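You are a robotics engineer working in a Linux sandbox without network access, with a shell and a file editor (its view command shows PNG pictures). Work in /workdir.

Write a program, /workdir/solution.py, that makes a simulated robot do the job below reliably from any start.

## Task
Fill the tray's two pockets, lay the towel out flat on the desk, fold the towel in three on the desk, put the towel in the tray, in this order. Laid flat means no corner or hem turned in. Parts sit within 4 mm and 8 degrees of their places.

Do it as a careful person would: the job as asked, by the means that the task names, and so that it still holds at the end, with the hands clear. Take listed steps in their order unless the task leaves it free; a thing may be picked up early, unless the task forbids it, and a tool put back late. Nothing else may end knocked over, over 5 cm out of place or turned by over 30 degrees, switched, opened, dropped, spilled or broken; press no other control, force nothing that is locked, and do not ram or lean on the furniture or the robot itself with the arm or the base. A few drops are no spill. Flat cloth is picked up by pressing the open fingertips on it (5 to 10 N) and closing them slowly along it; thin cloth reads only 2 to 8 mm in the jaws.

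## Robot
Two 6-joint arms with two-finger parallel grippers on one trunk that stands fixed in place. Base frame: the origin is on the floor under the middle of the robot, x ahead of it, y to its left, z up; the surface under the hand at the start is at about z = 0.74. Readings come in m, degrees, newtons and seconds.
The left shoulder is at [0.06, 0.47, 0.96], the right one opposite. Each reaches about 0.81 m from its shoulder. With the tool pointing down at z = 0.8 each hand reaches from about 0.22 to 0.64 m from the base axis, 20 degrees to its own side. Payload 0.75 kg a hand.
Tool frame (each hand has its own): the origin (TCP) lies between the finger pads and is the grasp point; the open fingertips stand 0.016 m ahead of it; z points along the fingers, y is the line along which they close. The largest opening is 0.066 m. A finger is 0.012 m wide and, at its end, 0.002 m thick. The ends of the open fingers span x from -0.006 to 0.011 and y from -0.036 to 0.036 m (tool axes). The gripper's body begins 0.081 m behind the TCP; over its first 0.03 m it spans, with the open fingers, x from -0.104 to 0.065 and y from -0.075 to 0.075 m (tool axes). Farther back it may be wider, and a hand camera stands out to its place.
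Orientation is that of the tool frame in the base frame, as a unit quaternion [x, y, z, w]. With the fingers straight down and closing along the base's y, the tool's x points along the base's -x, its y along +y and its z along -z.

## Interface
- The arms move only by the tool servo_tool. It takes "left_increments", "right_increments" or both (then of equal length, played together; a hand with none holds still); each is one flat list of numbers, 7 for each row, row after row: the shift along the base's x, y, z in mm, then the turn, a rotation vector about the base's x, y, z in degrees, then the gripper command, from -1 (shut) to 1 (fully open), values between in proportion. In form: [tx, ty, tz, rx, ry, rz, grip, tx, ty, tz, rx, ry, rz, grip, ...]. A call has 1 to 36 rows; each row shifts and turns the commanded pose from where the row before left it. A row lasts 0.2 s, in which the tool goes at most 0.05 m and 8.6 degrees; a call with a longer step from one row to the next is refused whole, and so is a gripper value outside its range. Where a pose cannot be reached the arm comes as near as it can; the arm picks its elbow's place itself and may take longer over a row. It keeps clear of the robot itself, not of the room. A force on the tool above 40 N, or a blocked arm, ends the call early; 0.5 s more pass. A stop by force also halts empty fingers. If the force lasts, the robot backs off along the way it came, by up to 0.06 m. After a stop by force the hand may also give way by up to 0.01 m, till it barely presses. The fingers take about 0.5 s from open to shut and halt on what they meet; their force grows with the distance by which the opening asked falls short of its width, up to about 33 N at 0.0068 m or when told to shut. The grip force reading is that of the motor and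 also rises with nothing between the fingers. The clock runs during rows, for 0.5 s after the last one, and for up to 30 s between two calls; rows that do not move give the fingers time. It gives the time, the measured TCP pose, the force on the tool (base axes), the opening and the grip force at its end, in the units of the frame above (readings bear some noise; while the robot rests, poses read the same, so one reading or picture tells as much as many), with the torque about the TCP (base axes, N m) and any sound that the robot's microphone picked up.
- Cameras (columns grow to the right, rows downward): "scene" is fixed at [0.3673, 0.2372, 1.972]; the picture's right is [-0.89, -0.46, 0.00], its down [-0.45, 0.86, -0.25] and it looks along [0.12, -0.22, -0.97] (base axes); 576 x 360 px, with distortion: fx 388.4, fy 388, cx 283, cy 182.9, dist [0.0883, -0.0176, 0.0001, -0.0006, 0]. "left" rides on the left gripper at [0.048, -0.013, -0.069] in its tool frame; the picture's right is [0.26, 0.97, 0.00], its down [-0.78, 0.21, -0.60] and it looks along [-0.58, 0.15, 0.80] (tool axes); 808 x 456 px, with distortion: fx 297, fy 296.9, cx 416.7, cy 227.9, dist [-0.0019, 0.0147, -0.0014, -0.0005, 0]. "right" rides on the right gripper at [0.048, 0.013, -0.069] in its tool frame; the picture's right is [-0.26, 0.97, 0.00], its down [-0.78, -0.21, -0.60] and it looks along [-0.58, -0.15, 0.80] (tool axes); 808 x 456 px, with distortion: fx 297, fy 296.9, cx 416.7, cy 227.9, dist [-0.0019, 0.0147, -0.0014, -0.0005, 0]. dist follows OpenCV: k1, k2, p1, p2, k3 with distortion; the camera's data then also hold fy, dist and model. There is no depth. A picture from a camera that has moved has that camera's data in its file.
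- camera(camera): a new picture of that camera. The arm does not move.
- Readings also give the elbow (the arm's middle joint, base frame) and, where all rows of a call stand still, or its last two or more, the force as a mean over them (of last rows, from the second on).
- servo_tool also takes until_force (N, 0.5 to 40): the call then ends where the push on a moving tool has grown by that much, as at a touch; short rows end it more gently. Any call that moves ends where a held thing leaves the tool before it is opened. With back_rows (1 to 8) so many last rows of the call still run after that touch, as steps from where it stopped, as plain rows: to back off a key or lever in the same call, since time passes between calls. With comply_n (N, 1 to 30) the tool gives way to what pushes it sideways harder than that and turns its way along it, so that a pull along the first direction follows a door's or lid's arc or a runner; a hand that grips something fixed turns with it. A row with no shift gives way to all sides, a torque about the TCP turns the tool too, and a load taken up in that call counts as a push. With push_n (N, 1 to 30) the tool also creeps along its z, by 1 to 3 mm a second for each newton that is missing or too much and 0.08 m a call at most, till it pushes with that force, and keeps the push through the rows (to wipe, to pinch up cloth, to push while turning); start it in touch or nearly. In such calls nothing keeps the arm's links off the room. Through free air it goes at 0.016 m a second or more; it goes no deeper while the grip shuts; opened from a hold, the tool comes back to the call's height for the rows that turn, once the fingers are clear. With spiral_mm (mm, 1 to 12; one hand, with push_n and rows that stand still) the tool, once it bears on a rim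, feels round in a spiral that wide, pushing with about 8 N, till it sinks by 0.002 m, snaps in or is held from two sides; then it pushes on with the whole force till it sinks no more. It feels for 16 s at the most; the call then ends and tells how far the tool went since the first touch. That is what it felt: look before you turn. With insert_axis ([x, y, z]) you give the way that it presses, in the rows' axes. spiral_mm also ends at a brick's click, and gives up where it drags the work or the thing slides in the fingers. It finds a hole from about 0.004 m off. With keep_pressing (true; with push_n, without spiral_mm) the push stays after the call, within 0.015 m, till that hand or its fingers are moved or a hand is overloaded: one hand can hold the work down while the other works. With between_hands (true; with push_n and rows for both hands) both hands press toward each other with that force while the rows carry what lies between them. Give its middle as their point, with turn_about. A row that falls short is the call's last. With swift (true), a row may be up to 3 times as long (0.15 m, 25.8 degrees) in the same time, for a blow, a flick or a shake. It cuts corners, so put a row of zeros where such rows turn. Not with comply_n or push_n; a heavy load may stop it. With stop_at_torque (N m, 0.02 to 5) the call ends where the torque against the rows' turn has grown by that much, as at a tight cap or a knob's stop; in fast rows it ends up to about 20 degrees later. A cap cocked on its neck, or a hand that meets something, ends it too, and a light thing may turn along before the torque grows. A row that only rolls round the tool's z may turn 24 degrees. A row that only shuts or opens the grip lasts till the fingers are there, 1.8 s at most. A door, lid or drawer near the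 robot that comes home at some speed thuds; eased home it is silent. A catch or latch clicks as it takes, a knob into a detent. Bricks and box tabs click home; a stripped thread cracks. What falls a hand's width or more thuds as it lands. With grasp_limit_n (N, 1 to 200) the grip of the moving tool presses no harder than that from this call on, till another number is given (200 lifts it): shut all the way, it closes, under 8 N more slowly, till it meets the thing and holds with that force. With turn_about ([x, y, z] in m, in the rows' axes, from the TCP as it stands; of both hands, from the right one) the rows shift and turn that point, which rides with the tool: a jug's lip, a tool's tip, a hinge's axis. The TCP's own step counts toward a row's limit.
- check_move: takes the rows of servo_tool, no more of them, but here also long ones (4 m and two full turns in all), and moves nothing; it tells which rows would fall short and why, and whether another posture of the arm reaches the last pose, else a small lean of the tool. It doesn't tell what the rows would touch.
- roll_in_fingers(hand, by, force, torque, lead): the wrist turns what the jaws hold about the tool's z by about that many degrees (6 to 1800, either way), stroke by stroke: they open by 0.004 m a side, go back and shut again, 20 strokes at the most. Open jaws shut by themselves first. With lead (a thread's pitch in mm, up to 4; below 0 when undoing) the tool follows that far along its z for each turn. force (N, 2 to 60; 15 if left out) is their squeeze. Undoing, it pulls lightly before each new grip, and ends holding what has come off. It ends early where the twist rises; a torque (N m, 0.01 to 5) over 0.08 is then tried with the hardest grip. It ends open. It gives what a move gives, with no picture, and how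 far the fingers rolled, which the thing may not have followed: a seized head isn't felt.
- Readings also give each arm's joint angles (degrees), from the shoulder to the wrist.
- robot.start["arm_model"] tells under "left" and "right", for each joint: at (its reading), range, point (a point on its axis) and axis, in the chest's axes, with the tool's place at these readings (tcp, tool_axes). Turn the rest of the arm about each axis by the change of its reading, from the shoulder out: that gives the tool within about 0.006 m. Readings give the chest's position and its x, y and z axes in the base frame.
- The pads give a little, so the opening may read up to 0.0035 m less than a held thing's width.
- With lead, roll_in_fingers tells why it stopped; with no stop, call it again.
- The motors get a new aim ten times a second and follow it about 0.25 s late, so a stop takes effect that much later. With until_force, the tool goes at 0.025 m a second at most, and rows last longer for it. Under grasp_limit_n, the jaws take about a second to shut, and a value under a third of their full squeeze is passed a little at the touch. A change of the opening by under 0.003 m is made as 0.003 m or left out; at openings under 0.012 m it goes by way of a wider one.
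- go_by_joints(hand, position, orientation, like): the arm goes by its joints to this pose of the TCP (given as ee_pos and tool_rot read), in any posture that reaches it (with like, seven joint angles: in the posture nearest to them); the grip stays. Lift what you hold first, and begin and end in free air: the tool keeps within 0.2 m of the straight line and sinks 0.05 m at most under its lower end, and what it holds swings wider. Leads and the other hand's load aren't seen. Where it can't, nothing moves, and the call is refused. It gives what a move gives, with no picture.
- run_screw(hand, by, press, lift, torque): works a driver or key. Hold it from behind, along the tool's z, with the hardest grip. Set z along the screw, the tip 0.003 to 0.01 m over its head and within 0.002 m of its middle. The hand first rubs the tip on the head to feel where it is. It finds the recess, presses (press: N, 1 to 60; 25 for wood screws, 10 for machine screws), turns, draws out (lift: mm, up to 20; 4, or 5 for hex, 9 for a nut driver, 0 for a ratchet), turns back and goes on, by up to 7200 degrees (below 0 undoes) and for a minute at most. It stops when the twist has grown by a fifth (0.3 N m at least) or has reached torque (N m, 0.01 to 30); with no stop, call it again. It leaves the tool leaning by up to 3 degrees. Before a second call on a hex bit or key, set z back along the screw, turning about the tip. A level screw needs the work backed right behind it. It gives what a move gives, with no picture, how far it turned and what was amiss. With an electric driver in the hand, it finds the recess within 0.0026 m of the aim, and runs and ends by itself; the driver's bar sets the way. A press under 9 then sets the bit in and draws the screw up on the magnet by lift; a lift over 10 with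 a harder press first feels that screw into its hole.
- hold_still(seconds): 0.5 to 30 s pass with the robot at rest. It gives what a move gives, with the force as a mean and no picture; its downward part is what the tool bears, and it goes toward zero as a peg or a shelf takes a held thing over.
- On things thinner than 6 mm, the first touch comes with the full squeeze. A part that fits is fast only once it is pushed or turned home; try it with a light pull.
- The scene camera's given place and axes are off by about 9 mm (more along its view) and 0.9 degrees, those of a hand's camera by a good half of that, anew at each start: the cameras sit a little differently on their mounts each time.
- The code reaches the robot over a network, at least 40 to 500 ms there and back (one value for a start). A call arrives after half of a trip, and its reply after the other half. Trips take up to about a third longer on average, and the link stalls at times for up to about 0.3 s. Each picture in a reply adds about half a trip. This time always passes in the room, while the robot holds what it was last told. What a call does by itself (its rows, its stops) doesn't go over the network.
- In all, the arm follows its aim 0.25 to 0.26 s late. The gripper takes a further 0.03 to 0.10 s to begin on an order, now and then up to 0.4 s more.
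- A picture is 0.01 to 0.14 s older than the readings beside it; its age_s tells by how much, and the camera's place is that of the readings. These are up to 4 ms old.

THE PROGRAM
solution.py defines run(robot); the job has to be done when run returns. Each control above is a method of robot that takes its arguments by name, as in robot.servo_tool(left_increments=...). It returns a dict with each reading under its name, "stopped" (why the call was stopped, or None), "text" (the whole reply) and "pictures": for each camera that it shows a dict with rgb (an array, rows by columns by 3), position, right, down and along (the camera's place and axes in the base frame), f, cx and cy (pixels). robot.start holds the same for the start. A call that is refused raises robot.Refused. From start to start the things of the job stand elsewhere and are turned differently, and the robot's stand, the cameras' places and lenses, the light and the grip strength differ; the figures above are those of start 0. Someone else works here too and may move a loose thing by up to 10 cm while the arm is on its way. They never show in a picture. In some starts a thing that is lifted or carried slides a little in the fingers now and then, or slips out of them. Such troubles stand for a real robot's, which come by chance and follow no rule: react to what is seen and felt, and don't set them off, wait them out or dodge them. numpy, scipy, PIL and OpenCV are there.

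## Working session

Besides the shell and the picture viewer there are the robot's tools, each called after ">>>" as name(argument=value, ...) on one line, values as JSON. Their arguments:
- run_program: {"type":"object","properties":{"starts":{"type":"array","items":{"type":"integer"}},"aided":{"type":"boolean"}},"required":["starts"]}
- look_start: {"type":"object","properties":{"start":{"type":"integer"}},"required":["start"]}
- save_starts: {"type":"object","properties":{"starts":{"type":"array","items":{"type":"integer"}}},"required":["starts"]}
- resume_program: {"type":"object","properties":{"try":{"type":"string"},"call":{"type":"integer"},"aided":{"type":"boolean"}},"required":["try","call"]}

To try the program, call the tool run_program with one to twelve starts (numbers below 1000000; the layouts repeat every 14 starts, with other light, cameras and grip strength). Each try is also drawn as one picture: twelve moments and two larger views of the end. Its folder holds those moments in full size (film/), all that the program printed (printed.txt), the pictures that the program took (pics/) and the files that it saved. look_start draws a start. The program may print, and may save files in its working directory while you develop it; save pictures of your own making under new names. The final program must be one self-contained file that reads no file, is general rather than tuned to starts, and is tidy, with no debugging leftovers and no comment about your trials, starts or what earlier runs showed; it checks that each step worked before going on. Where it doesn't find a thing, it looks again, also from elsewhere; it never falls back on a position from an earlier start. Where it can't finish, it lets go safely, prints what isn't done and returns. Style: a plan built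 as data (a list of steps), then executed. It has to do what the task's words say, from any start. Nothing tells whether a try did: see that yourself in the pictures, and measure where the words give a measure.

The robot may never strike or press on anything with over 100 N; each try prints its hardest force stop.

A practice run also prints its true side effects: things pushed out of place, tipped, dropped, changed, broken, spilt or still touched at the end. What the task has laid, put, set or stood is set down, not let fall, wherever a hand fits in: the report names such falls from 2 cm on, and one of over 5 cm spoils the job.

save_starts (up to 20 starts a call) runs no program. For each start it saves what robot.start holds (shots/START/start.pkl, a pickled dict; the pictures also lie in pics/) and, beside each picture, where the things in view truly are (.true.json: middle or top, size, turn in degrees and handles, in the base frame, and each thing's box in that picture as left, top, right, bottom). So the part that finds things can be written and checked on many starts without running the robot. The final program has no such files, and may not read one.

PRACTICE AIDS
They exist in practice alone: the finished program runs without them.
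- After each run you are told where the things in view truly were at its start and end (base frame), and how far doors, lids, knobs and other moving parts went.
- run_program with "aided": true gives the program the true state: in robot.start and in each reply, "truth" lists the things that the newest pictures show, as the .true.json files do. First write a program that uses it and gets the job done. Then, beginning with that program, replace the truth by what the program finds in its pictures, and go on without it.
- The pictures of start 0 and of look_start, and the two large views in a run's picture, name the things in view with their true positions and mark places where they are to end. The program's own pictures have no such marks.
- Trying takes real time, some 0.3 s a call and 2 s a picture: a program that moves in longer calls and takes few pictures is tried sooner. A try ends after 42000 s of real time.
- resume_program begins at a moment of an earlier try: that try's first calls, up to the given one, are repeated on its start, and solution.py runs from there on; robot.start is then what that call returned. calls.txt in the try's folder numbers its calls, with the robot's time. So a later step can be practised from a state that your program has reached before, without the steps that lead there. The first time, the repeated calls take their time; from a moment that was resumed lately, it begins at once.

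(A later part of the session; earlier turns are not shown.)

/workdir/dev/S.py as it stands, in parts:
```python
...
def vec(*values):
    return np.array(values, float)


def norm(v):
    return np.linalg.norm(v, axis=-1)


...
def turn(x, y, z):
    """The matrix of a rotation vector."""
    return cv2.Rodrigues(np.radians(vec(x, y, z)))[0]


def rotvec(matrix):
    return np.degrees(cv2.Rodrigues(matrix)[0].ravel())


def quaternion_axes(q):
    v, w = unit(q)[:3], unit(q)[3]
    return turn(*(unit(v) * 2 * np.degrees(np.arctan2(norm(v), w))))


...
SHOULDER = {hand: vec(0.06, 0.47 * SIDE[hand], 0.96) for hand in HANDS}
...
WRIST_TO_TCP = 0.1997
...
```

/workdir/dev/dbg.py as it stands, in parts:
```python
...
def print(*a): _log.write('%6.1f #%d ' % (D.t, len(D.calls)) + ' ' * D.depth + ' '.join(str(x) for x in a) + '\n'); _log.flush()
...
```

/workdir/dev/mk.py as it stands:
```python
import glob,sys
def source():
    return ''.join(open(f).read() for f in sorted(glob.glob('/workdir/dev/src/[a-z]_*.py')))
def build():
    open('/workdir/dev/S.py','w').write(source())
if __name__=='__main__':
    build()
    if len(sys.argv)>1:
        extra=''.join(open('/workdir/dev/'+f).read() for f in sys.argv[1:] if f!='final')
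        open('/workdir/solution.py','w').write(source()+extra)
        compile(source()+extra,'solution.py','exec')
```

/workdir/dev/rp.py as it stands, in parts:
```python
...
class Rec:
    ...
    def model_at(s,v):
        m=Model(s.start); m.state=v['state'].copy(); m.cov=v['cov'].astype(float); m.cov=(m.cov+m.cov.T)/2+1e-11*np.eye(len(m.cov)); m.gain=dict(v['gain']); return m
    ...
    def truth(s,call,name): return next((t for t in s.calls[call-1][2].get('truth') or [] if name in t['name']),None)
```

View /workdir/dev/v.png

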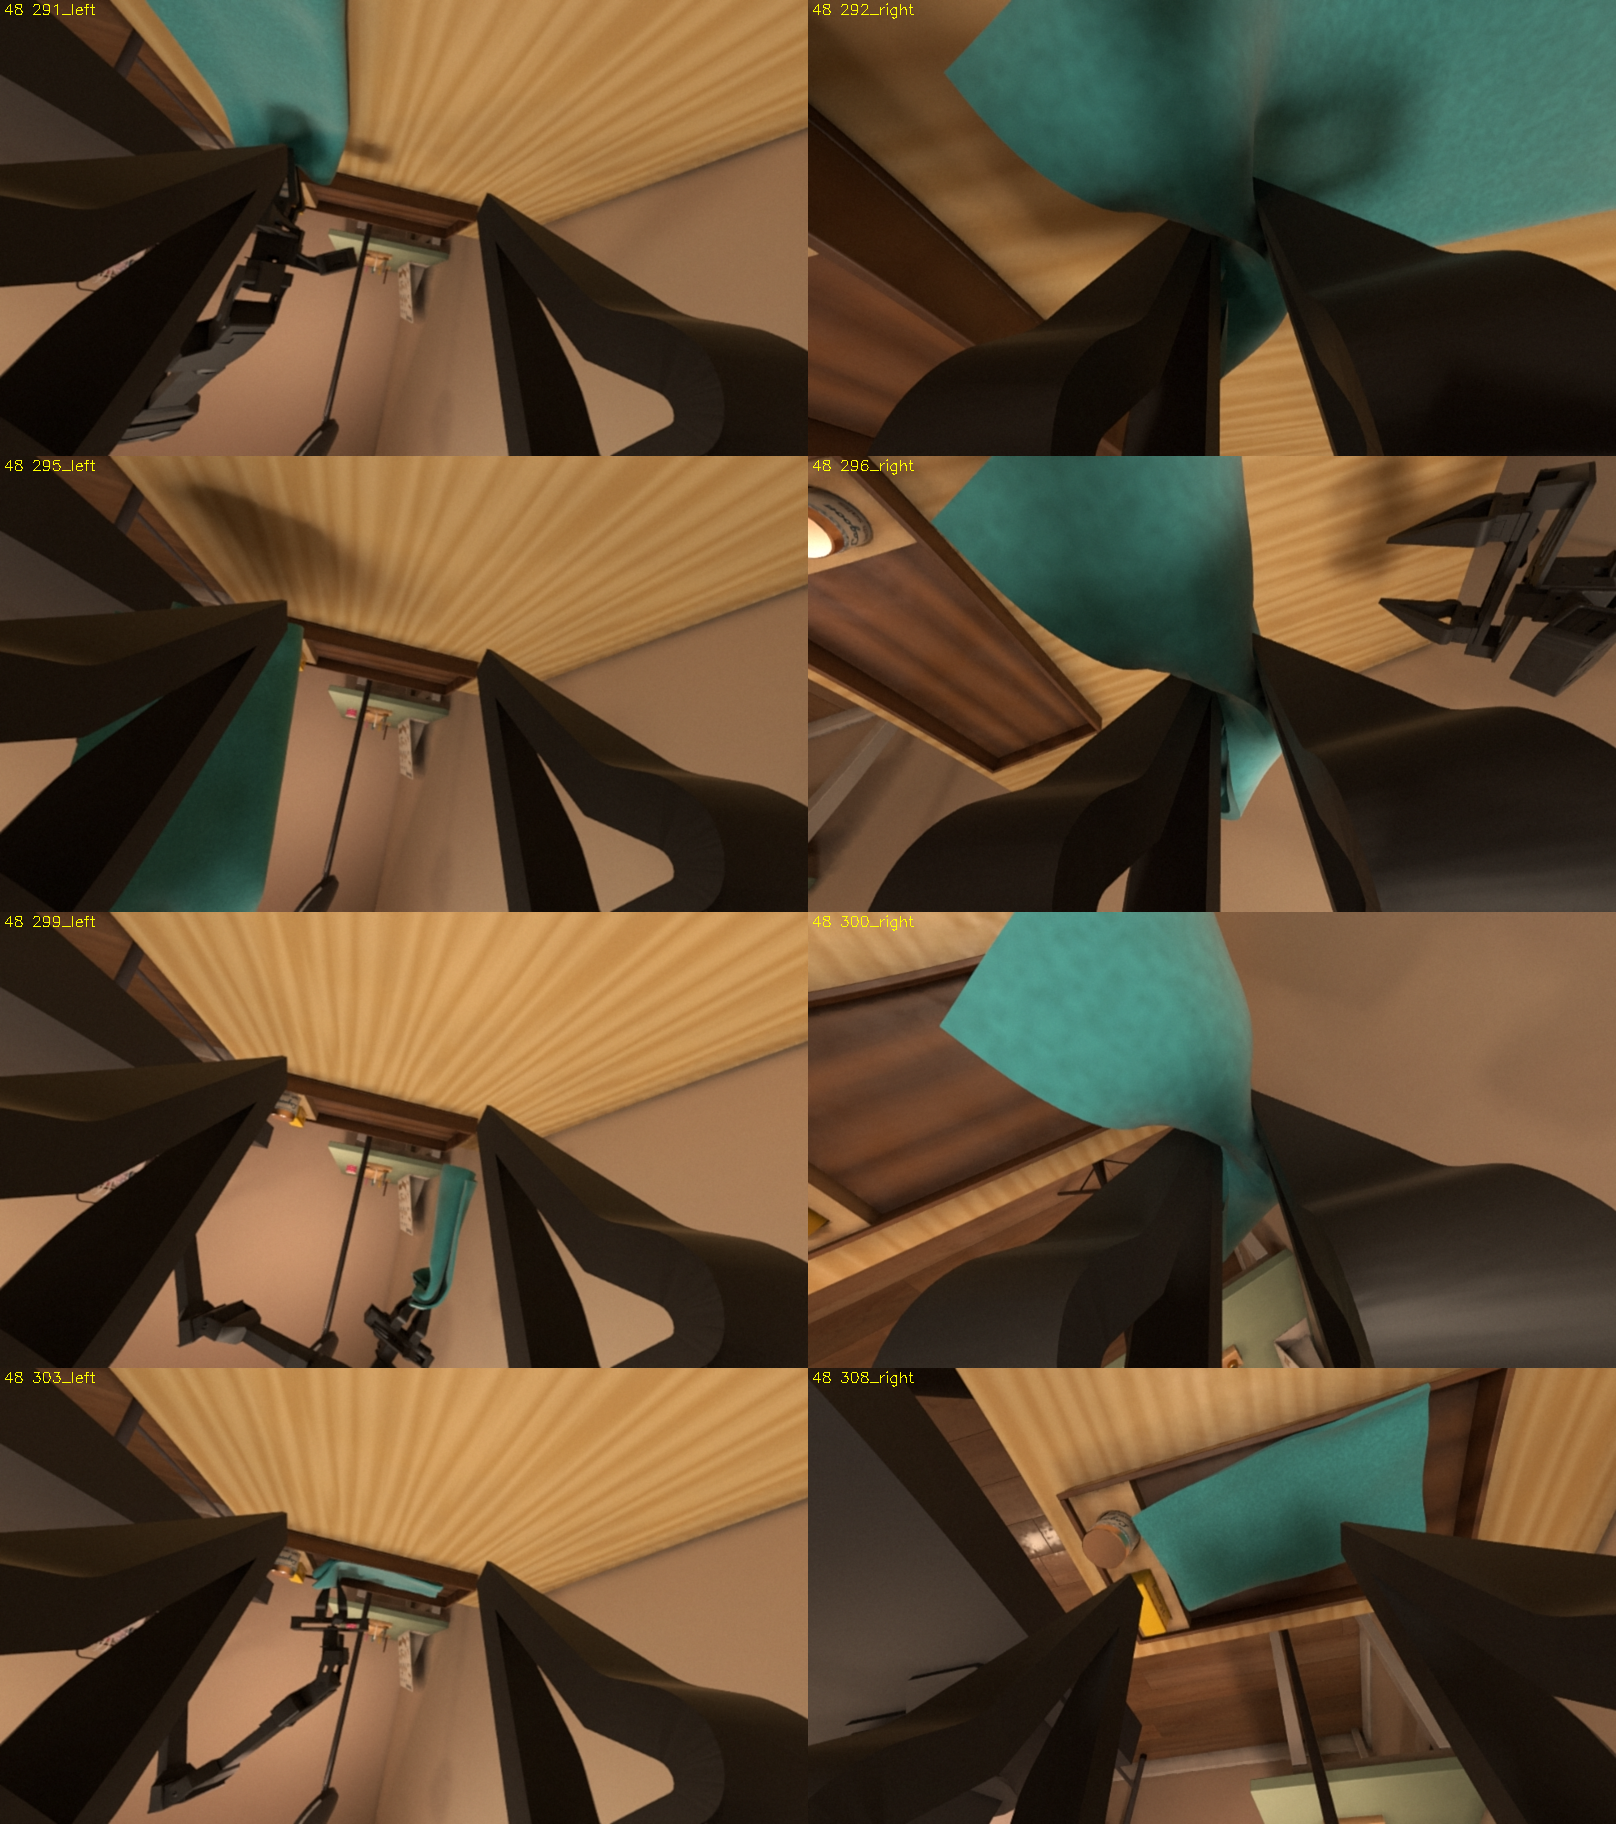

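```bash
cd /workdir/dev; cat > t28.py <<'E'
from rp import *
for s in range(45,57):
    R=Rec('015_start%d'%s)
    if not R.views: continue
    v=R.views[-1]; m=R.model_at(v)
    print(s,'L',(m.state[m.part['left']][6:9]*1000).round(0),m.state[m.part['left']][:6].round(1),'R',(m.state[m.part['right']][6:9]*1000).round(0),m.state[m.part['right']][:6].round(1))
R=Rec('015_start48')
print(R.truth(len(R.calls)-1,'towel') or R.truth(275,'towel'))
print(R.truth(275,'gift tray'))
# commanded span from the increments
def cmd(run,hand,a,b):
    R=Rec(run); n,kw,r=R.calls[a-2]
    k=a-2
    while R.calls[k][0]!='servo_tool': k-=1
    r=R.calls[k][2]; p=vec(*r[hand+'_ee_pos']); A=quaternion_axes(r[hand+'_tool_rot'])
    for k in range(a-1,b):
        n,kw,r=R.calls[k]
        if n!='servo_tool' or hand+'_increments' not in kw: continue
        out=[]
        for row in np.reshape(kw[hand+'_increments'],(-1,7)):
            p=p+row[:3]/1000; A=turn(*row[3:6])@A; out.append(norm(p-WRIST_TO_TCP*A[:,2]-SHOULDER[hand]))
        print(k+1,np.round(out,3),p,r[hand+'_ee_pos'])
cmd('015_start47','left',104,105); cmd('015_start47','right',126,126);cmd('015_start46','left',174,174)
E
python3 t28.py; cat mock2.py
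```

```text
45 L [ 4. 12. -0.] [-0.4 -0.1  0.2  1.4  0.1 -0.4] R [ 9. 12. -1.] [ 0.3 -0.1  0.  -1.5  1.8  2.8]
46 L [-3.  2. -3.] [-0.  -0.2  0.1  0.6 -2.2 -1.3] R [-7.  4. -0.] [ 0.1  0.  -0.  -1.2 -3.5  1.5]
47 L [-10.  18.  -2.] [ 0.8  0.1  0.  -2.2  0.2 -1.6] R [-11.   8.  -0.] [-2.  -0.2  0.   7.3  0.3  0.2]
48 L [10. -2.  1.] [ 1.1  0.2  0.2 -3.9  0.4 -0.1] R [ 9. -0. -1.] [-0.1 -0.1  0.1 -0.2 -0.  -5.3]
49 L [6. 4. 0.] [-0.1  0.2  0.1 -0.6  0.5  2.7] R [ 7.  5. -1.] [-0.3 -0.1 -0.1  0.5  0.6 -1.6]
50 L [0. 0. 0.] [0. 0. 0. 0. 0. 0.] R [0. 0. 0.] [0. 0. 0. 0. 0. 0.]
51 L [ 0. -4. -1.] [ 0.6 -0.2  0.3 -1.9 -0.6  1.5] R [ 8.  1. -2.] [ 0.  -0.1 -0.2 -1.3  2.5 -0.8]
52 L [-1. -4.  0.] [ 0.8  0.1  0.2 -3.  -0.4 -0.2] R [ 2. -2. -1.] [-0.6 -0.2  0.   1.3  0.8  2.8]
53 L [ 7. -4. -1.] [-0.8 -0.1  0.1  2.4  1.2  1. ] R [-1. -2. -2.] [ 0.4 -0.1 -0.1 -2.  -1.  -3.8]
54 L [4. 6. 0.] [-0.4  0.   0.3  1.  -0.2  2.2] R [ 3.  3. -0.] [-0.5 -0.1  0.1  1.3 -0.1 -5.9]
55 L [ 2.  1. -1.] [-1.2 -0.2 -0.   4.5  0.6  1.2] R [-1. -4. -0.] [-0.1  0.   0.  -0.5 -0.1  6.1]
56 L [ 3. -1. -2.] [ 0.8  0.   0.1 -3.5 -0.   1.4] R [ 4.  3. -0.] [ 0.4  0.1 -0.1 -1.9  0.1 -1.3]
{'name': 'towel', 'centre': [0.453, -0.322, 0.756], 'corners': [[0.324, -0.405, 0.752], [0.597, -0.375, 0.762], [0.579, -0.236, 0.783], [0.311, -0.273, 0.781]], 'top_z': 0.783, 'own_corners': [[0.323, -0.388, 0.755], [0.594, -0.351, 0.759], [0.579, -0.236, 0.783], [0.311, -0.273, 0.781]], 'lies_open': 0.35}
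{'name': 'gift tray', 'centre': [0.445, -0.335, 0.757], 'size': [0.2, 0.4, 0.034], 'yaw': -90.0, 'tilt': 0, 'foot_top_z': [0.74, 0.774]}
104 [0.589 0.581 0.576 0.574 0.576 0.58  0.587 0.596 0.591 0.588 0.586 0.586 0.588 0.591 0.595 0.594 0.594 0.596 0.596 0.596 0.596 0.596 0.596 0.596] [ 0.309 -0.128  1.304] [0.5814, 0.1291, 1.1236]
105 [0.612 0.628 0.646 0.665 0.688 0.708 0.732 0.754 0.723 0.692 0.663 0.635 0.608 0.584 0.562 0.544 0.525 0.509] [ 0.257 -0.052  1.145] [0.5248, 0.205, 0.9679]
126 [0.579 0.576 0.577 0.58  0.573 0.568 0.563 0.56  0.558 0.556 0.556 0.557 0.559 0.561 0.564 0.568 0.573 0.579 0.568 0.558 0.55  0.55  0.55  0.55  0.55  0.55 ] [ 0.266 -0.111  1.172] [0.3969, -0.0925, 1.2124]
174 [0.556 0.553 0.55  0.549 0.548 0.548 0.55  0.551 0.553 0.555 0.558 0.562 0.566 0.571 0.577 0.582 0.58  0.578 0.577 0.577 0.576 0.578 0.578 0.579 0.581 0.583 0.582 0.583 0.583 0.583 0.583 0.583 0.583] [ 0.302 -0.111  1.297] [0.3127, -0.1263, 1.3044]
import sys,pickle,json,inspect,time; sys.path.insert(0,'/workdir/dev')
import mk,os; mk.build()
os.makedirs('/tmp/m',exist_ok=True); os.chdir('/tmp/m')
open('/tmp/m/S.py','w').write(open('/workdir/solution.py').read()); sys.path.insert(0,'/tmp/m')
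import S
from S import *
from builtins import print
from scipy.spatial.transform import Rotation as Rot
np.set_printoptions(precision=3,suppress=True,linewidth=200)
def rect(x0,x1,y0=-0.138,y1=0.139): return [(x0,y0),(x1,y0),(x1,y1),(x0,y1)]
class Mock:
    class Refused(Exception): pass
    def __init__(s,n):
        s.start=pickle.load(open(f'/workdir/shots/{n}/start.pkl','rb')); s.r={k:v for k,v in s.start.items() if k!='pictures'}; s.r['stopped']=None; s.r['text']=''
        s.P={h:(vec(*s.r[h+'_ee_pos']),quaternion_axes(s.r[h+'_tool_rot'])) for h in HANDS}; s.q={h:inverse(h,*s.P[h]) for h in HANDS}
        s.mount=Model(s.start).mount; s.n=0; s.shape=None; s.after=[]
    def where(s): return '/'.join(f.function for f in inspect.stack()[::-1] if f.filename.endswith('S.py') and f.function not in('go','play','g','call','camera','servo_tool'))
    def servo_tool(s,**kw):
        s.n+=1
        for h in HANDS:
            if h+'_increments' not in kw: continue
            rows=np.array(kw[h+'_increments']).reshape(-1,7); p,R=s.P[h]; msg={}
            for r in rows:
                assert norm(r[:3])<=50 and norm(r[3:6])<=8.6 and abs(r[6])<=1,r
                p=p+r[:3]/1000; R=turn(*r[3:6])@R; q=inverse(h,p,R); pose=pose_of(h,p,R); w=(r[6]+1)*0.033
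                if wrist_span(h,pose)>0.595: msg['reach']=pose
                if q[4]>122 or q[4]<14 or abs(q[3])>170 or abs(q[5])>170 or q[1]>71: msg['limit']=q.round()
                if np.abs(q-s.q[h]).max()>30: msg['jump']=q.round()
                if not is_clear(h,pose,w): msg['clear']=pose
                s.q[h]=q
            if msg: print(' call',s.n,s.where(),h,msg)
            s.P[h]=(p,R); s.r[h+'_ee_pos']=list(p); s.r[h+'_tool_rot']=Rot.from_matrix(R).as_quat(); s.r[h+'_gripper_width']=max(w,0.004)
        if s.after and ('release' in s.where() or 'drop' in s.where()): s.shape=s.after.pop(0)
        s.r['time']+=len(rows)*.2+.7; return dict(s.r)
    def hold_still(s,seconds): return dict(s.r)
    def camera(s,camera):
        p=dict(s.start['pictures'][camera])
        if camera in HANDS:
            pt,R=s.P[camera]; A=R@s.mount[camera][1]; p.update(position=pt+R@s.mount[camera][0],right=A[:,0],down=A[:,1],along=A[:,2])
        c=Camera.of(p); H,W=p['rgb'].shape[:2]; v,u=np.mgrid[:H,:W]; g=c.ground(np.c_[u.ravel(),v.ravel()],0.743).reshape(H,W,3)
        shape=s.pulled if s.where().endswith('fold_near_third/look/look') else s.shape
        m=np.zeros((1000,1400),np.uint8); cv2.fillPoly(m,[np.round((np.array(shape)+(0,0.7))*1000).astype(np.int32)[:,::-1]],1)
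        t=cv2.remap(m,((g[...,1]+0.7)*1000).astype(np.float32),(g[...,0]*1000).astype(np.float32),cv2.INTER_NEAREST)
        p['rgb']=np.where(t[...,None]>0,(60,150,140),(200,155,85)).astype(np.uint8); return dict(pictures={camera:p})
S.refit_tray=lambda *a: True
for n in map(int,sys.argv[1:]):
    m=Mock(n); rig=Rig(Recorder(m)); rig.model.gain=dict.fromkeys(('left','right','scene'),np.float32(1)); T={t['name']:t for t in json.load(open(f'/workdir/shots/{n}/pics/000_scene.true.json'))['things']}
    d=T['desk']['top']; rig.model.assume('desk',(d[0],d[1],*DESK_HALF)); rig.model.assume('tray',(*T['gift tray']['centre'][:2],0))
    c=vec(*T['towel']['centre'][:2]); A=vec(*T['towel']['own_corners'][2][:2]); a=heading(A-c)
    m.shape=[A]+[c+0.1*toward(a+k) for k in range(50,311,20)]; rig.towel=Outline(rig.model,[rig.look('scene')]); m.pulled=rect(0.3,0.57)
    def do(f,shape=None,after=(),*a):
        if shape is not None: m.shape=shape
        m.after=list(after); t=m.r['time']; t0=time.time()
        try: f(rig,*a); print(f.__name__,'ok %.0f s, cpu %.1f'%(m.r['time']-t,time.time()-t0))
        except Trouble as e: print(f.__name__,'TROUBLE',e)
    tail=[(0.37,0.0),(0.47,0.04),(0.6,0.3),(0.5,0.35),(0.38,0.1)]
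    do(take_corner,None,[tail])
    do(take_tail,tail)
    do(take_neighbour,[(0.57,0.24),(0.34,0.08),(0.42,-0.03),(0.34,-0.13),(0.58,-0.23)])
    do(spread)
    do(flatten,[(0.34,-0.14),(0.7,-0.1),(0.7,0.11),(0.34,0.137)],[rect(0.28,0.695)])
    do(fold_near_third,None,[rect(0.278,0.57)])
    do(fold_far_third,None,[rect(0.278,0.428)])
    t=T['gift tray']['centre']; do(stow,None,[rect(t[0]-0.1,t[0]+0.177,t[1]-0.075,t[1]+0.075)])
    do(take_corner,None,[tail])
    do(lay_aside,None,(),'left')
    do(flatten,[(0.34,-0.11),(0.37,-0.14),(0.7,-0.1),(0.7,0.11),(0.34,0.137)],[rect(0.34,0.75),rect(0.28,0.695)])
```

```bash
cd /workdir/dev; grep -h STOPPED ../runs/015_start47/log.txt | head -2; cat > t29.py <<'E'
from rp import *
def cmd(run,hand,a,b):
    R=Rec(run); r=R.start; p=vec(*r[hand+'_ee_pos']); A=quaternion_axes(r[hand+'_tool_rot']); t=0
    for k,(n,kw,r) in enumerate(R.calls[:b]):
        if n!='servo_tool' or r=='refused': continue
        dt=r['time']-t; t=r['time']
        if hand+'_increments' not in kw: continue
        out=[]
        for row in np.reshape(kw[hand+'_increments'],(-1,7)):
            p=p+row[:3]/1000; A=turn(*row[3:6])@A; out.append(norm(p-WRIST_TO_TCP*A[:,2]-SHOULDER[hand]))
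        M=quaternion_axes(r[hand+'_tool_rot']); mp=vec(*r[hand+'_ee_pos'])
        if k+1>=a: print(k+1,len(out),'dt %.1f'%dt,'max span %.3f end %.3f meas %.3f'%(max(out),out[-1],norm(mp-WRIST_TO_TCP*M[:,2]-SHOULDER[hand])),'cmd-meas',(1000*(p-mp)).round(),rotvec(A@M.T).round(1),np.array(r[hand+'_joint angles']))
cmd('015_start47','right',108,128); print(); cmd('015_start46','left',96,176)
E
python3 t29.py
```

```text
 252.5 #151  STOPPED stopped in row 14 (left hand): the force on the tool passed its limit at 58 N (the readings are from after the stop); the commanded pose is now the measured one
 263.8 #160  STOPPED stopped in row 9 (left hand): the arm was blocked; the commanded pose is now the measured one
109 6 dt 2.3 max span 0.551 end 0.537 meas 0.538 cmd-meas [ 0.  2. -5.] [-0.1 -1.6  0.5] [ 63.   43.4   0.   65.9  -7.   70.9 -15.3]
111 8 dt 2.8 max span 0.569 end 0.566 meas 0.566 cmd-meas [-0.  3. -9.] [-0.1 -1.5  0.5] [ 64.1  58.2   0.   53.1  -7.3  68.4 -17.1]
112 2 dt 1.0 max span 0.567 end 0.567 meas 0.566 cmd-meas [ -1.   2. -11.] [-0.4 -1.2  0.4] [ 64.1  58.3   0.   53.1  -7.4  67.9 -17.1]
113 12 dt 4.1 max span 0.569 end 0.569 meas 0.568 cmd-meas [ 2. 11. 18.] [ 2.2 -2.5  0.3] [ 64.   56.    0.   52.2  -7.5  72.6 -17.2]
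114 16 dt 3.8 max span 0.586 end 0.420 meas 0.425 cmd-meas [ 2. -5. -2.] [-0.5 -1.3 -1.3] [ 47.6  -9.6   0.  102.2  -7.6  80.9  -2. ]
115 9 dt 2.5 max span 0.553 end 0.553 meas 0.547 cmd-meas [12. -5. -0.] [-0.7 -1.4 -1.6] [30.3 48.2  0.  62.  -7.3 65.5 -1.2]
117 4 dt 1.5 max span 0.561 end 0.561 meas 0.558 cmd-meas [ 8.  1. 16.] [-0.2 -2.7 -0.4] [29.  43.6  0.  57.2 -6.9 74.8 -1.5]
118 9 dt 2.5 max span 0.585 end 0.585 meas 0.584 cmd-meas [3. 2. 2.] [ 0.  -1.4 -0.3] [59.  41.1  0.  41.9 -7.5 93.3 -2. ]
121 9 dt 3.0 max span 0.583 end 0.565 meas 0.561 cmd-meas [-0.  4. -1.] [-0.5 -0.5 -0.1] [ 65.7  50.7   0.   55.8 -27.8  58.1  53.5]
123 8 dt 2.7 max span 0.589 end 0.588 meas 0.582 cmd-meas [ 5.  5. -0.] [ 0.1 -0.8 -0.9] [ 62.7  64.6   0.   43.2 -23.9  56.   46.8]
124 2 dt 1.0 max span 0.589 end 0.589 meas 0.583 cmd-meas [ 4.  3. -4.] [-0.4 -0.4 -0.9] [ 62.7  64.9   0.   42.8 -24.1  55.6  47. ]
125 12 dt 10.1 max span 0.589 end 0.589 meas 0.583 cmd-meas [ 4. 10. 22.] [ 1.4 -1.5 -0.3] [ 62.5  61.9   0.   42.8 -23.3  59.7  45.7]
126 26 dt 4.3 max span 0.598 end 0.569 meas 0.606 cmd-meas [-127.   -9.  -18.] [-7.2  8.6  0. ] [ 46.9  30.9   0.   15.7   3.5 108.8 -41.4]
127 15 dt 3.6 max span 0.553 end 0.517 meas 0.590 cmd-meas [-115.  -10.   -9.] [-6.9  6.8 -2.9] [ 30.7  67.9   0.   37.1   8.   39.2 -71. ]
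128 5 dt 1.7 max span 0.515 end 0.442 meas 0.520 cmd-meas [-127.   -1.   -1.] [-6.6  7.2 -1.8] [ 27.   42.7   0.   73.   14.7  27.7 -80.3]

97 17 dt 5.1 max span 0.580 end 0.567 meas 0.567 cmd-meas [-1. -0. -2.] [0.1 0.2 0.1] [ 22.3  51.6   0.   52.2 -12.5  66.7  37.6]
99 8 dt 2.9 max span 0.591 end 0.589 meas 0.587 cmd-meas [ 0.  2. -3.] [0.1 0.6 0.4] [ 20.3  65.6   0.   39.8 -12.6  61.8  41.1]
100 2 dt 1.0 max span 0.589 end 0.589 meas 0.588 cmd-meas [ 1.  2. -6.] [0.  0.3 0.4] [ 20.3  65.8   0.   39.5 -12.6  61.9  41.1]
101 12 dt 8.7 max span 0.590 end 0.590 meas 0.588 cmd-meas [ 7.  2. 21.] [-0.5 -1.5  0.3] [ 20.5  63.1   0.   39.2 -12.   65.9  40.1]
103 25 dt 5.6 max span 0.598 end 0.596 meas 0.600 cmd-meas [-7.  7.  9.] [-0.7 -1.1  0.6] [66.1 29.   0.  27.8  2.9 48.1 -0.9]
104 16 dt 3.8 max span 0.586 end 0.549 meas 0.548 cmd-meas [2. 1. 3.] [ 0.8 -0.6  0.5] [27.9 31.3  0.  61.8 -0.6 88.4  0.3]
114 15 dt 3.6 max span 0.580 end 0.486 meas 0.487 cmd-meas [-4.  1.  4.] [ 0.1 -0.7 -0.2] [57.3  7.2  0.  84.  -0.8 86.   1.5]
115 9 dt 2.4 max span 0.565 end 0.565 meas 0.561 cmd-meas [ 7. -1.  3.] [ 0.1 -0.8  0.5] [32.1 50.9  0.  55.8 -0.7 71.2  1.1]
116 4 dt 1.4 max span 0.563 end 0.545 meas 0.543 cmd-meas [ 4. -2. 15.] [-0.6 -1.2 -0.4] [ 24.3  49.    0.   63.6  25.3  61.8 -17.2]
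123 28 dt 6.2 max span 0.598 end 0.597 meas 0.599 cmd-meas [-4.  5.  9.] [-0.8 -0.9  0.5] [66.8 28.9  0.  28.7  1.4 47.2 -1.1]
124 22 dt 5.1 max span 0.587 end 0.563 meas 0.559 cmd-meas [6. 3. 2.] [ 0.9 -0.4  0.7] [ 6.8 51.3  0.  56.5 -0.5 73.8  0.4]
125 4 dt 1.4 max span 0.583 end 0.583 meas 0.581 cmd-meas [ 4. -2. 19.] [ 0.3 -1.7 -0.1] [ 7.3 52.3  0.  44.2 -0.9 86.3  1.8]
126 3 dt 1.2 max span 0.588 end 0.588 meas 0.587 cmd-meas [ 2. -2. 18.] [ 0.2 -1.9 -0.5] [ 7.3 50.6  0.  39.8 -0.5 92.2  1.4]
128 15 dt 3.6 max span 0.585 end 0.494 meas 0.502 cmd-meas [-5.  2.  2.] [ 0.9 -2.1 -0.3] [  2.    8.4   0.   79.3   9.6  95.6 -85.9]
132 12 dt 4.0 max span 0.507 end 0.492 meas 0.494 cmd-meas [-2. -0. -5.] [ 0.6 -1.2 -0. ] [ 50.5  34.6   0.   81.9  -1.2  65.8 -57.5]
134 8 dt 2.9 max span 0.512 end 0.508 meas 0.509 cmd-meas [-3. -1. -6.] [ 0.7 -1.  -0.1] [ 53.3  46.5   0.   77.1  -0.7  58.7 -52.6]
135 2 dt 1.1 max span 0.508 end 0.508 meas 0.509 cmd-meas [-3. -1. -9.] [ 0.8 -0.9 -0.3] [ 53.3  46.5   0.   77.1  -0.7  58.6 -52.6]
136 12 dt 3.4 max span 0.511 end 0.511 meas 0.510 cmd-meas [ 3. -9. 14.] [-1.2 -2.6 -0.2] [ 53.3  43.1   0.   76.6  -0.6  63.5 -52.6]
138 25 dt 5.6 max span 0.599 end 0.598 meas 0.601 cmd-meas [-7.  5.  9.] [-0.9 -0.7  0.3] [67.8 30.8  0.  25.1 -2.9 49.8  2.7]
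139 16 dt 3.8 max span 0.588 end 0.551 meas 0.548 cmd-meas [ 1. -1.  2.] [ 0.9 -0.4  0.4] [27.8 31.3  0.  61.5 -0.3 88.5  0.5]
150 15 dt 3.7 max span 0.581 end 0.483 meas 0.486 cmd-meas [-3.  2.  2.] [ 0.  -0.8 -0.3] [57.3  6.7  0.  84.5 -0.8 86.3  1.8]
151 9 dt 2.4 max span 0.562 end 0.562 meas 0.557 cmd-meas [ 6. -2.  2.] [ 0.3 -0.8  0.8] [31.3 50.1  0.  57.6 -0.4 70.1  0.4]
152 4 dt 1.4 max span 0.560 end 0.543 meas 0.542 cmd-meas [ 4. -3. 14.] [-0.4 -1.5 -0.2] [ 23.7  48.7   0.   64.3  25.6  61.9 -17.1]
159 28 dt 6.3 max span 0.596 end 0.596 meas 0.601 cmd-meas [-5.  6.  7.] [-0.9 -0.8  0.3] [67.  29.9  0.  26.7  0.8 47.9 -0.7]
160 22 dt 5.0 max span 0.586 end 0.562 meas 0.558 cmd-meas [5. 1. 2.] [ 0.9 -0.4  0.7] [ 6.6 51.2  0.  57.1 -0.4 73.3  0.2]
161 4 dt 1.4 max span 0.583 end 0.583 meas 0.581 cmd-meas [ 5. -3. 19.] [ 0.5 -2.1 -0.2] [ 7.4 52.4  0.  43.9 -0.8 86.8  1.9]
162 3 dt 1.2 max span 0.587 end 0.587 meas 0.587 cmd-meas [ 3.  0. 19.] [ 0.4 -2.1 -0.3] [ 7.4 50.4  0.  40.4 -0.6 91.6  1.6]
164 15 dt 3.7 max span 0.585 end 0.494 meas 0.502 cmd-meas [-4.  1.  2.] [ 0.9 -2.2 -0.1] [  0.6   8.4   0.   79.3   9.7  95.9 -87.5]
168 12 dt 4.0 max span 0.566 end 0.552 meas 0.555 cmd-meas [-1. -2. -5.] [ 0.2 -1.7 -0.6] [ 48.6  47.4   0.   58.4  -0.6  76.5 -78.5]
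170 8 dt 3.0 max span 0.559 end 0.556 meas 0.558 cmd-meas [-1. -3. -6.] [ 0.  -1.8  0.2] [ 51.9  56.2   0.   57.4  -0.7  69.  -75.5]
171 2 dt 1.0 max span 0.556 end 0.556 meas 0.557 cmd-meas [-1. -3. -9.] [ 0.1 -1.8  0.2] [ 51.9  56.2   0.   57.3  -0.7  68.8 -75.5]
172 12 dt 4.4 max span 0.558 end 0.558 meas 0.559 cmd-meas [ 3. -9. 18.] [-1.8 -3.1  0. ] [ 51.9  53.8   0.   56.3  -0.9  73.2 -75.2]
174 33 dt 7.2 max span 0.603 end 0.603 meas 0.606 cmd-meas [-8.  7.  9.] [-0.9 -0.3  0.3] [68.  36.9  0.  12.6 -3.7 56.5  3. ]
175 16 dt 3.8 max span 0.593 end 0.554 meas 0.552 cmd-meas [ 1. -1.  2.] [ 0.8 -0.4  0.6] [27.9 31.8  0.  59.9 -0.2 89.9  0.7]
```

```bash
cd /workdir; for s in 45 46 47 48 51 53 54 55 56; do grep -B1 -E "TOWEL open (1.0|0.9[4-9])" runs/015_start$s/log.txt | grep -v "^--" | paste - - | sed -E "s/ +/ /g; s/outline \[[^]]*\]//; s/^/$s/" | cut -c1-330; done
```

```text
47 358.0 #214  area 1.01 c [0.513 0.014] L [414. 410.] W [263. 277.] stray 7 guess 3 flat False corners (306,148 a88 b5) (315,-130 a91 b1) (720,146 a91 b2) (725,-116 a86 b5)	 358.0 #214 TOWEL open 1.0 top 0.75 [[0.319, 0.131, 0.747], [0.326, -0.147, 0.743], [0.736, -0.138, 0.743], [0.734, 0.128, 0.743]]
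47 361.0 #217  area 1.01 c [0.513 0.014] L [413. 410.] W [263. 279.] stray 7 guess 3 flat False corners (308,148 a90 b4) (315,-131 a90 b1) (721,146 a91 b2) (724,-117 a86 b5)	 361.0 #217 TOWEL open 1.0 top 0.75 [[0.319, 0.131, 0.747], [0.326, -0.147, 0.743], [0.736, -0.138, 0.743], [0.734, 0.128, 0.743]]
47 381.3 #226  area 1.02 c [ 0.48 -0.004] L [414. 415.] W [276. 267.] stray 9 guess 2 flat True corners (274,133 a87 b7) (267,-134 a88 b7) (687,132 a90 b3) (682,-143 a92 b3)	 381.3 #226 TOWEL open 1.0 top 0.751 [[0.285, 0.115, 0.749], [0.282, -0.152, 0.751], [0.695, -0.163, 0.743], [0.701, 0.115, 0.743]]
47 384.6 #229  area 1.02 c [ 0.48 -0.004] L [413. 412.] W [276. 267.] stray 8 guess 2 flat True corners (274,131 a84 b9) (271,-135 a90 b7) (687,132 a90 b3) (682,-143 a92 b3)	 384.6 #229 TOWEL open 1.0 top 0.751 [[0.285, 0.115, 0.749], [0.282, -0.152, 0.751], [0.695, -0.163, 0.743], [0.701, 0.115, 0.743]]
48 257.0 #145  area 1.03 c [0.472 0.004] L [416. 410.] W [277. 268.] stray 8 guess 2 flat True corners (262,135 a91 b4) (267,-133 a85 b9) (678,142 a90 b3) (676,-135 a90 b4)	 257.0 #145 TOWEL open 0.99 top 0.751 [[0.255, -0.134, 0.743], [0.251, 0.135, 0.743], [0.668, 0.143, 0.743], [0.665, -0.137, 0.747]]
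48 260.7 #148  area 1.03 c [0.472 0.004] L [418. 408.] W [278. 268.] stray 8 guess 2 flat True corners (261,135 a92 b4) (267,-134 a86 b9) (678,141 a92 b2) (676,-136 a90 b3)	 260.7 #148 TOWEL open 0.99 top 0.751 [[0.255, -0.134, 0.743], [0.251, 0.135, 0.743], [0.668, 0.143, 0.743], [0.665, -0.137, 0.747]]
48 281.4 #157  area 1.02 c [ 0.454 -0.003] L [414. 415.] W [277. 269.] stray 6 guess 2 flat True corners (251,138 a90 b3) (239,-131 a90 b3) (665,127 a91 b3) (653,-150 a91 b2)	 281.4 #157 TOWEL open 1.0 top 0.749 [[0.231, -0.132, 0.744], [0.239, 0.137, 0.743], [0.655, 0.128, 0.743], [0.642, -0.151, 0.747]]
48 285.8 #163  area 1.02 c [ 0.455 -0.004] L [413. 415.] W [278. 270.] stray 6 guess 2 flat True corners (252,138 a90 b3) (239,-131 a89 b3) (664,127 a90 b3) (653,-150 a91 b3)	 285.8 #163 TOWEL open 1.0 top 0.749 [[0.231, -0.132, 0.744], [0.239, 0.137, 0.743], [0.655, 0.128, 0.743], [0.642, -0.151, 0.747]]
48 289.5 #165  area 1.03 c [ 0.455 -0.004] L [415. 415.] W [278. 270.] stray 6 guess 2 flat True corners (249,138 a90 b3) (239,-131 a89 b3) (664,127 a90 b3) (653,-150 a93 b3)	 289.5 #165 TOWEL open 1.0 top 0.749 [[0.231, -0.132, 0.744], [0.239, 0.137, 0.743], [0.655, 0.128, 0.743], [0.642, -0.151, 0.747]]
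48 385.1 #209  area 1.02 c [ 0.473 -0.004] L [415. 415.] W [276. 264.] stray 10 guess 2 flat False corners (261,132 a85 b6) (263,-132 a92 b3) (676,136 a91 b2) (678,-140 a90 b6)	 385.1 #209 TOWEL open 1.0 top 0.751 [[0.666, -0.141, 0.749], [0.665, 0.138, 0.744], [0.252, 0.134, 0.751], [0.253, -0.133, 0.744]]
48 388.5 #212  area 1.02 c [ 0.473 -0.003] L [415. 414.] W [276. 265.] stray 10 guess 2 flat False corners (261,132 a83 b8) (263,-132 a89 b5) (676,136 a88 b5) (677,-140 a90 b6)	 388.5 #212 TOWEL open 1.0 top 0.751 [[0.666, -0.141, 0.749], [0.665, 0.138, 0.744], [0.252, 0.134, 0.751], [0.253, -0.133, 0.744]]
48 406.6 #221  area 1.02 c [ 0.488 -0.003] L [409. 413.] W [272. 278.] stray 7 guess 2 flat True corners (279,131 a94 b0) (288,-146 a92 b3) (688,140 a90 b6) (700,-131 a88 b6)	 406.6 #221 TOWEL open 1.0 top 0.75 [[0.278, -0.147, 0.743], [0.266, 0.131, 0.743], [0.68, 0.139, 0.743], [0.688, -0.133, 0.749]]
48 410.2 #224  area 1.02 c [ 0.488 -0.002] L [411. 411.] W [272. 278.] stray 7 guess 2 flat True corners (276,130 a92 b1) (290,-148 a91 b2) (688,140 a90 b6) (700,-131 a88 b6)	 410.2 #224 TOWEL open 1.0 top 0.75 [[0.278, -0.147, 0.743], [0.266, 0.131, 0.743], [0.68, 0.139, 0.743], [0.688, -0.133, 0.749]]
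54 272.1 #161  area 0.99 c [0.497 0.014] L [393. 408.] W [261. 270.] stray 17 guess 4 flat False corners (309,145 a107 b4) (295,-124 a91 b2) (702,139 a92 b3) (703,-122 a88 b6)	 272.1 #161 TOWEL open 0.97 top 0.762 [[0.696, -0.13, 0.751], [0.697, 0.135, 0.748], [0.324, 0.139, 0.743], [0.29, -0.13, 0.744]]
54 274.9 #164  area 0.98 c [0.497 0.012] L [388. 407.] W [262. 273.] stray 20 guess 4 flat False corners (314,146 a110 b3) (296,-127 a90 b2) (702,139 a92 b3) (703,-123 a87 b7)	 274.9 #164 TOWEL open 0.97 top 0.762 [[0.696, -0.13, 0.751], [0.697, 0.135, 0.748], [0.324, 0.139, 0.743], [0.29, -0.13, 0.744]]
54 292.3 #173  area 1.01 c [0.507 0.013] L [409. 417.] W [264. 277.] stray 7 guess 4 flat False corners (318,166 a93 b2) (289,-109 a90 b3) (727,134 a80 b8) (705,-129 a92 b4)	 292.3 #173 TOWEL open 0.99 top 0.751 [[0.283, -0.113, 0.743], [0.314, 0.162, 0.743], [0.72, 0.131, 0.75], [0.697, -0.135, 0.75]]
54 295.2 #176  area 1.01 c [0.507 0.011] L [409. 418.] W [263. 277.] stray 9 guess 3 flat False corners (319,164 a93 b1) (289,-111 a90 b3) (727,134 a80 b8) (706,-128 a93 b5)	 295.2 #176 TOWEL open 0.99 top 0.751 [[0.283, -0.113, 0.743], [0.314, 0.162, 0.743], [0.72, 0.131, 0.75], [0.697, -0.135, 0.75]]
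54 316.6 #186  area 1.03 c [0.472 0.004] L [415. 413.] W [273. 266.] stray 9 guess 4 flat True corners (259,133 a91 b4) (268,-132 a95 b4) (673,147 a89 b4) (681,-126 a91 b5)	 316.6 #186 TOWEL open 1.0 top 0.751 [[0.264, -0.139, 0.743], [0.256, 0.13, 0.743], [0.667, 0.144, 0.748], [0.675, -0.133, 0.75]]
54 320.6 #192  area 1.03 c [0.471 0.004] L [414. 414.] W [274. 266.] stray 9 guess 4 flat True corners (259,133 a90 b5) (267,-133 a95 b4) (672,148 a89 b4) (681,-126 a90 b5)	 320.6 #192 TOWEL open 1.0 top 0.751 [[0.264, -0.139, 0.743], [0.256, 0.13, 0.743], [0.667, 0.144, 0.748], [0.675, -0.133, 0.75]]
54 323.9 #194  area 1.03 c [0.472 0.002] L [414. 414.] W [274. 264.] stray 10 guess 2 flat False corners (259,131 a91 b4) (267,-133 a95 b4) (673,147 a89 b4) (681,-126 a91 b6)	 323.9 #194 TOWEL open 1.0 top 0.751 [[0.264, -0.139, 0.743], [0.256, 0.13, 0.743], [0.667, 0.144, 0.748], [0.675, -0.133, 0.75]]
55 360.4 #195  area 1.03 c [0.469 0.001] L [416. 412.] W [278. 269.] stray 8 guess 3 flat True corners (259,134 a89 b5) (261,-135 a87 b6) (675,136 a88 b4) (672,-142 a93 b1)	 360.4 #195 TOWEL open 1.0 top 0.748 [[0.674, 0.142, 0.743], [0.672, -0.137, 0.744], [0.26, -0.131, 0.743], [0.259, 0.137, 0.743]]
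55 364.2 #201  area 1.02 c [ 0.468 -0. ] L [415. 411.] W [278. 269.] stray 8 guess 3 flat True corners (258,133 a91 b4) (262,-137 a89 b4) (674,136 a89 b4) (672,-142 a92 b2)	 364.2 #201 TOWEL open 1.0 top 0.748 [[0.674, 0.142, 0.743], [0.672, -0.137, 0.744], [0.26, -0.131, 0.743], [0.259, 0.137, 0.743]]
55 367.5 #203  area 1.03 c [0.468 0.001] L [414. 411.] W [278. 273.] stray 8 guess 2 flat True corners (260,136 a90 b5) (262,-137 a89 b4) (674,136 a89 b4) (672,-142 a92 b2)	 367.5 #203 TOWEL open 1.0 top 0.748 [[0.674, 0.142, 0.743], [0.672, -0.137, 0.744], [0.26, -0.131, 0.743], [0.259, 0.137, 0.743]]
56 389.6 #196  area 1.03 c [0.464 0.011] L [416. 415.] W [277. 276.] stray 6 guess 4 flat True corners (252,150 a85 b3) (256,-126 a92 b3) (667,150 a88 b6) (672,-127 a90 b3)	 389.6 #196 TOWEL open 1.0 top 0.752 [[0.663, 0.149, 0.746], [0.665, -0.129, 0.743], [0.253, -0.127, 0.743], [0.247, 0.144, 0.747]]
56 394.1 #202  area 1.03 c [0.464 0.01 ] L [415. 414.] W [278. 276.] stray 6 guess 4 flat True corners (252,151 a85 b3) (257,-125 a91 b4) (668,149 a92 b4) (671,-128 a90 b3)	 394.1 #202 TOWEL open 1.0 top 0.752 [[0.663, 0.149, 0.746], [0.665, -0.129, 0.743], [0.253, -0.127, 0.743], [0.247, 0.144, 0.747]]
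56 397.8 #204  area 1.03 c [0.465 0.01 ] L [414. 416.] W [277. 271.] stray 7 guess 2 flat True corners (253,146 a90 b2) (256,-124 a92 b4) (667,150 a92 b4) (671,-128 a90 b3)	 397.8 #204 TOWEL open 1.0 top 0.752 [[0.663, 0.149, 0.746], [0.665, -0.129, 0.743], [0.253, -0.127, 0.743], [0.247, 0.144, 0.747]]
56 501.7 #251  area 1.03 c [ 0.473 -0.006] L [415. 418.] W [276. 262.] stray 10 guess 5 flat False corners (259,125 a83 b11) (263,-137 a94 b2) (674,131 a88 b7) (681,-144 a91 b3)	 501.7 #251 TOWEL open 1.0 top 0.757 [[0.261, 0.125, 0.757], [0.256, -0.138, 0.743], [0.673, -0.147, 0.747], [0.669, 0.132, 0.743]]
56 506.3 #257  area 1.03 c [ 0.472 -0.006] L [416. 418.] W [277. 261.] stray 11 guess 4 flat False corners (258,124 a83 b11) (262,-137 a93 b4) (674,132 a88 b6) (680,-145 a90 b2)	 506.3 #257 TOWEL open 1.0 top 0.757 [[0.261, 0.125, 0.757], [0.256, -0.138, 0.743], [0.673, -0.147, 0.747], [0.669, 0.132, 0.743]]
56 510.4 #259  area 1.02 c [ 0.473 -0.007] L [410. 416.] W [278. 267.] stray 7 guess 2 flat True corners (264,129 a86 b7) (264,-138 a93 b4) (674,132 a91 b4) (679,-146 a93 b1)	 510.4 #259 TOWEL open 1.0 top 0.757 [[0.261, 0.125, 0.757], [0.256, -0.138, 0.743], [0.673, -0.147, 0.747], [0.669, 0.132, 0.743]]
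```

```bash
cd /workdir/dev; cat t24.py t25.py om2.py; python3 t25.py
```

```text
from rp import *
ims=[]
for run,call in (('015_start49',58),('015_start52',57),('015_start45',None),('015_start47',None)):
    R=Rec(run)
    if call is None:
        call=[v['call'] for v in R.views if v['stack']==['insert','sight'] or v['stack']==['insert']][0]
        L=[l for l in open(R.dir+'/log.txt') if '< sight  jar right' in l and 'pocket' in l]; call=int(L[0].split()[1][1:])
    m,v=R.view(call); s=Sighting(JAR,v,m); p=s.seated(); print(run,call,p.point,p.tilt,p.support,m.gain['right'])
    im=np.clip(v.rgb,0,255).astype(np.uint8)[...,::-1].copy()
    ev=np.dstack([(s.layers[0]+1)*127,(s.layers[1]+1)*127,(s.layers[1]+1)*127]).astype(np.uint8)
    for k in (0,1): cv2.polylines(ev,[np.round(s.outline(p,k)).astype(np.int32)],True,(0,0,255),1)
    ims.append(np.hstack([im,ev]))
cv2.imwrite('/workdir/dev/v.png',np.vstack(ims))
from rp import *
import S,inspect
src=inspect.getsource(S.rough_tray).replace("return best[1] if best[0] > 0.5 else None","return best")
exec(src,S.__dict__)
ims=[]
for n in list(range(45,57)):
    R=Rec('015_start%d'%n); c=R.views[0]['call']; m,v=R.view(c); print(n,S.rough_tray(v),m.gain['scene'])
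    if n in(50,45):
        rgb,seen=from_above(v,ROOM,BLOCK_Z); l=wood_lightness(rgb)-wood_lightness(DESK_COLOUR)
        ims.append(np.hstack([np.clip(v.rgb,0,255).astype(np.uint8)[...,::-1],cv2.resize(np.dstack([np.clip(200+l*150,0,255)]*3).astype(np.uint8),(552,360))]))
cv2.imwrite('/workdir/dev/v.png',np.vstack(ims))
# om2.py cols files...: montage of top-down pictures
import sys,glob,cv2,numpy as np,os
cols=int(sys.argv[1]); ims=[]; os.system('rm -f /workdir/dev/v.png'); sys.argv=sys.argv[:2]+[f for f in sys.argv[2:] if os.path.exists(f)]
for f in sys.argv[2:]:
    im=cv2.imread(f)[:350,110:520]; im=im[::-1,::-1].copy()
    cv2.putText(im,f.split('start')[-1][:-4].replace('/o',' '),(3,14),0,0.5,(0,255,255),1); ims.append(im)
while len(ims)%cols: ims.append(ims[0]*0)
cv2.imwrite('/workdir/dev/v.png',np.vstack([np.hstack(ims[i:i+cols]) for i in range(0,len(ims),cols)]))
45 (np.float32(0.7031462), array([ 0.46 , -0.304,  0.   ])) [1.098 1.107 0.981]
46 (np.float32(0.6996399), array([ 0.436, -0.324,  0.   ])) [1.215 1.255 1.104]
47 (np.float32(0.7620755), array([ 0.408, -0.292,  0.   ])) [0.995 0.918 0.729]
48 (np.float32(0.6935661), array([ 0.476, -0.336,  0.   ])) [1.279 1.285 1.11 ]
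49 (np.float32(0.5286628), array([ 0.416, -0.32 ,  3.   ])) [1.099 1.109 0.934]
50 (np.float32(0.4995117), array([ 0.4  , -0.328,  0.   ])) [1.142 1.165 1.019]
51 (np.float32(0.6345042), array([ 0.456, -0.344,  0.   ])) [1.168 1.166 1.047]
52 (np.float32(0.7127894), array([ 0.444, -0.336,  0.   ])) [1.027 1.076 0.927]
53 (np.float32(0.6595208), array([ 0.452, -0.352,  0.   ])) [0.964 1.025 0.923]
54 (np.float32(0.6206573), array([ 0.456, -0.332,  0.   ])) [1.088 1.104 0.977]
55 (np.float32(0.6647364), array([ 0.5  , -0.396,  0.   ])) [1.096 1.119 0.911]
56 (np.float32(0.6484597), array([ 0.508, -0.38 ,  0.   ])) [0.956 0.973 0.838]
```

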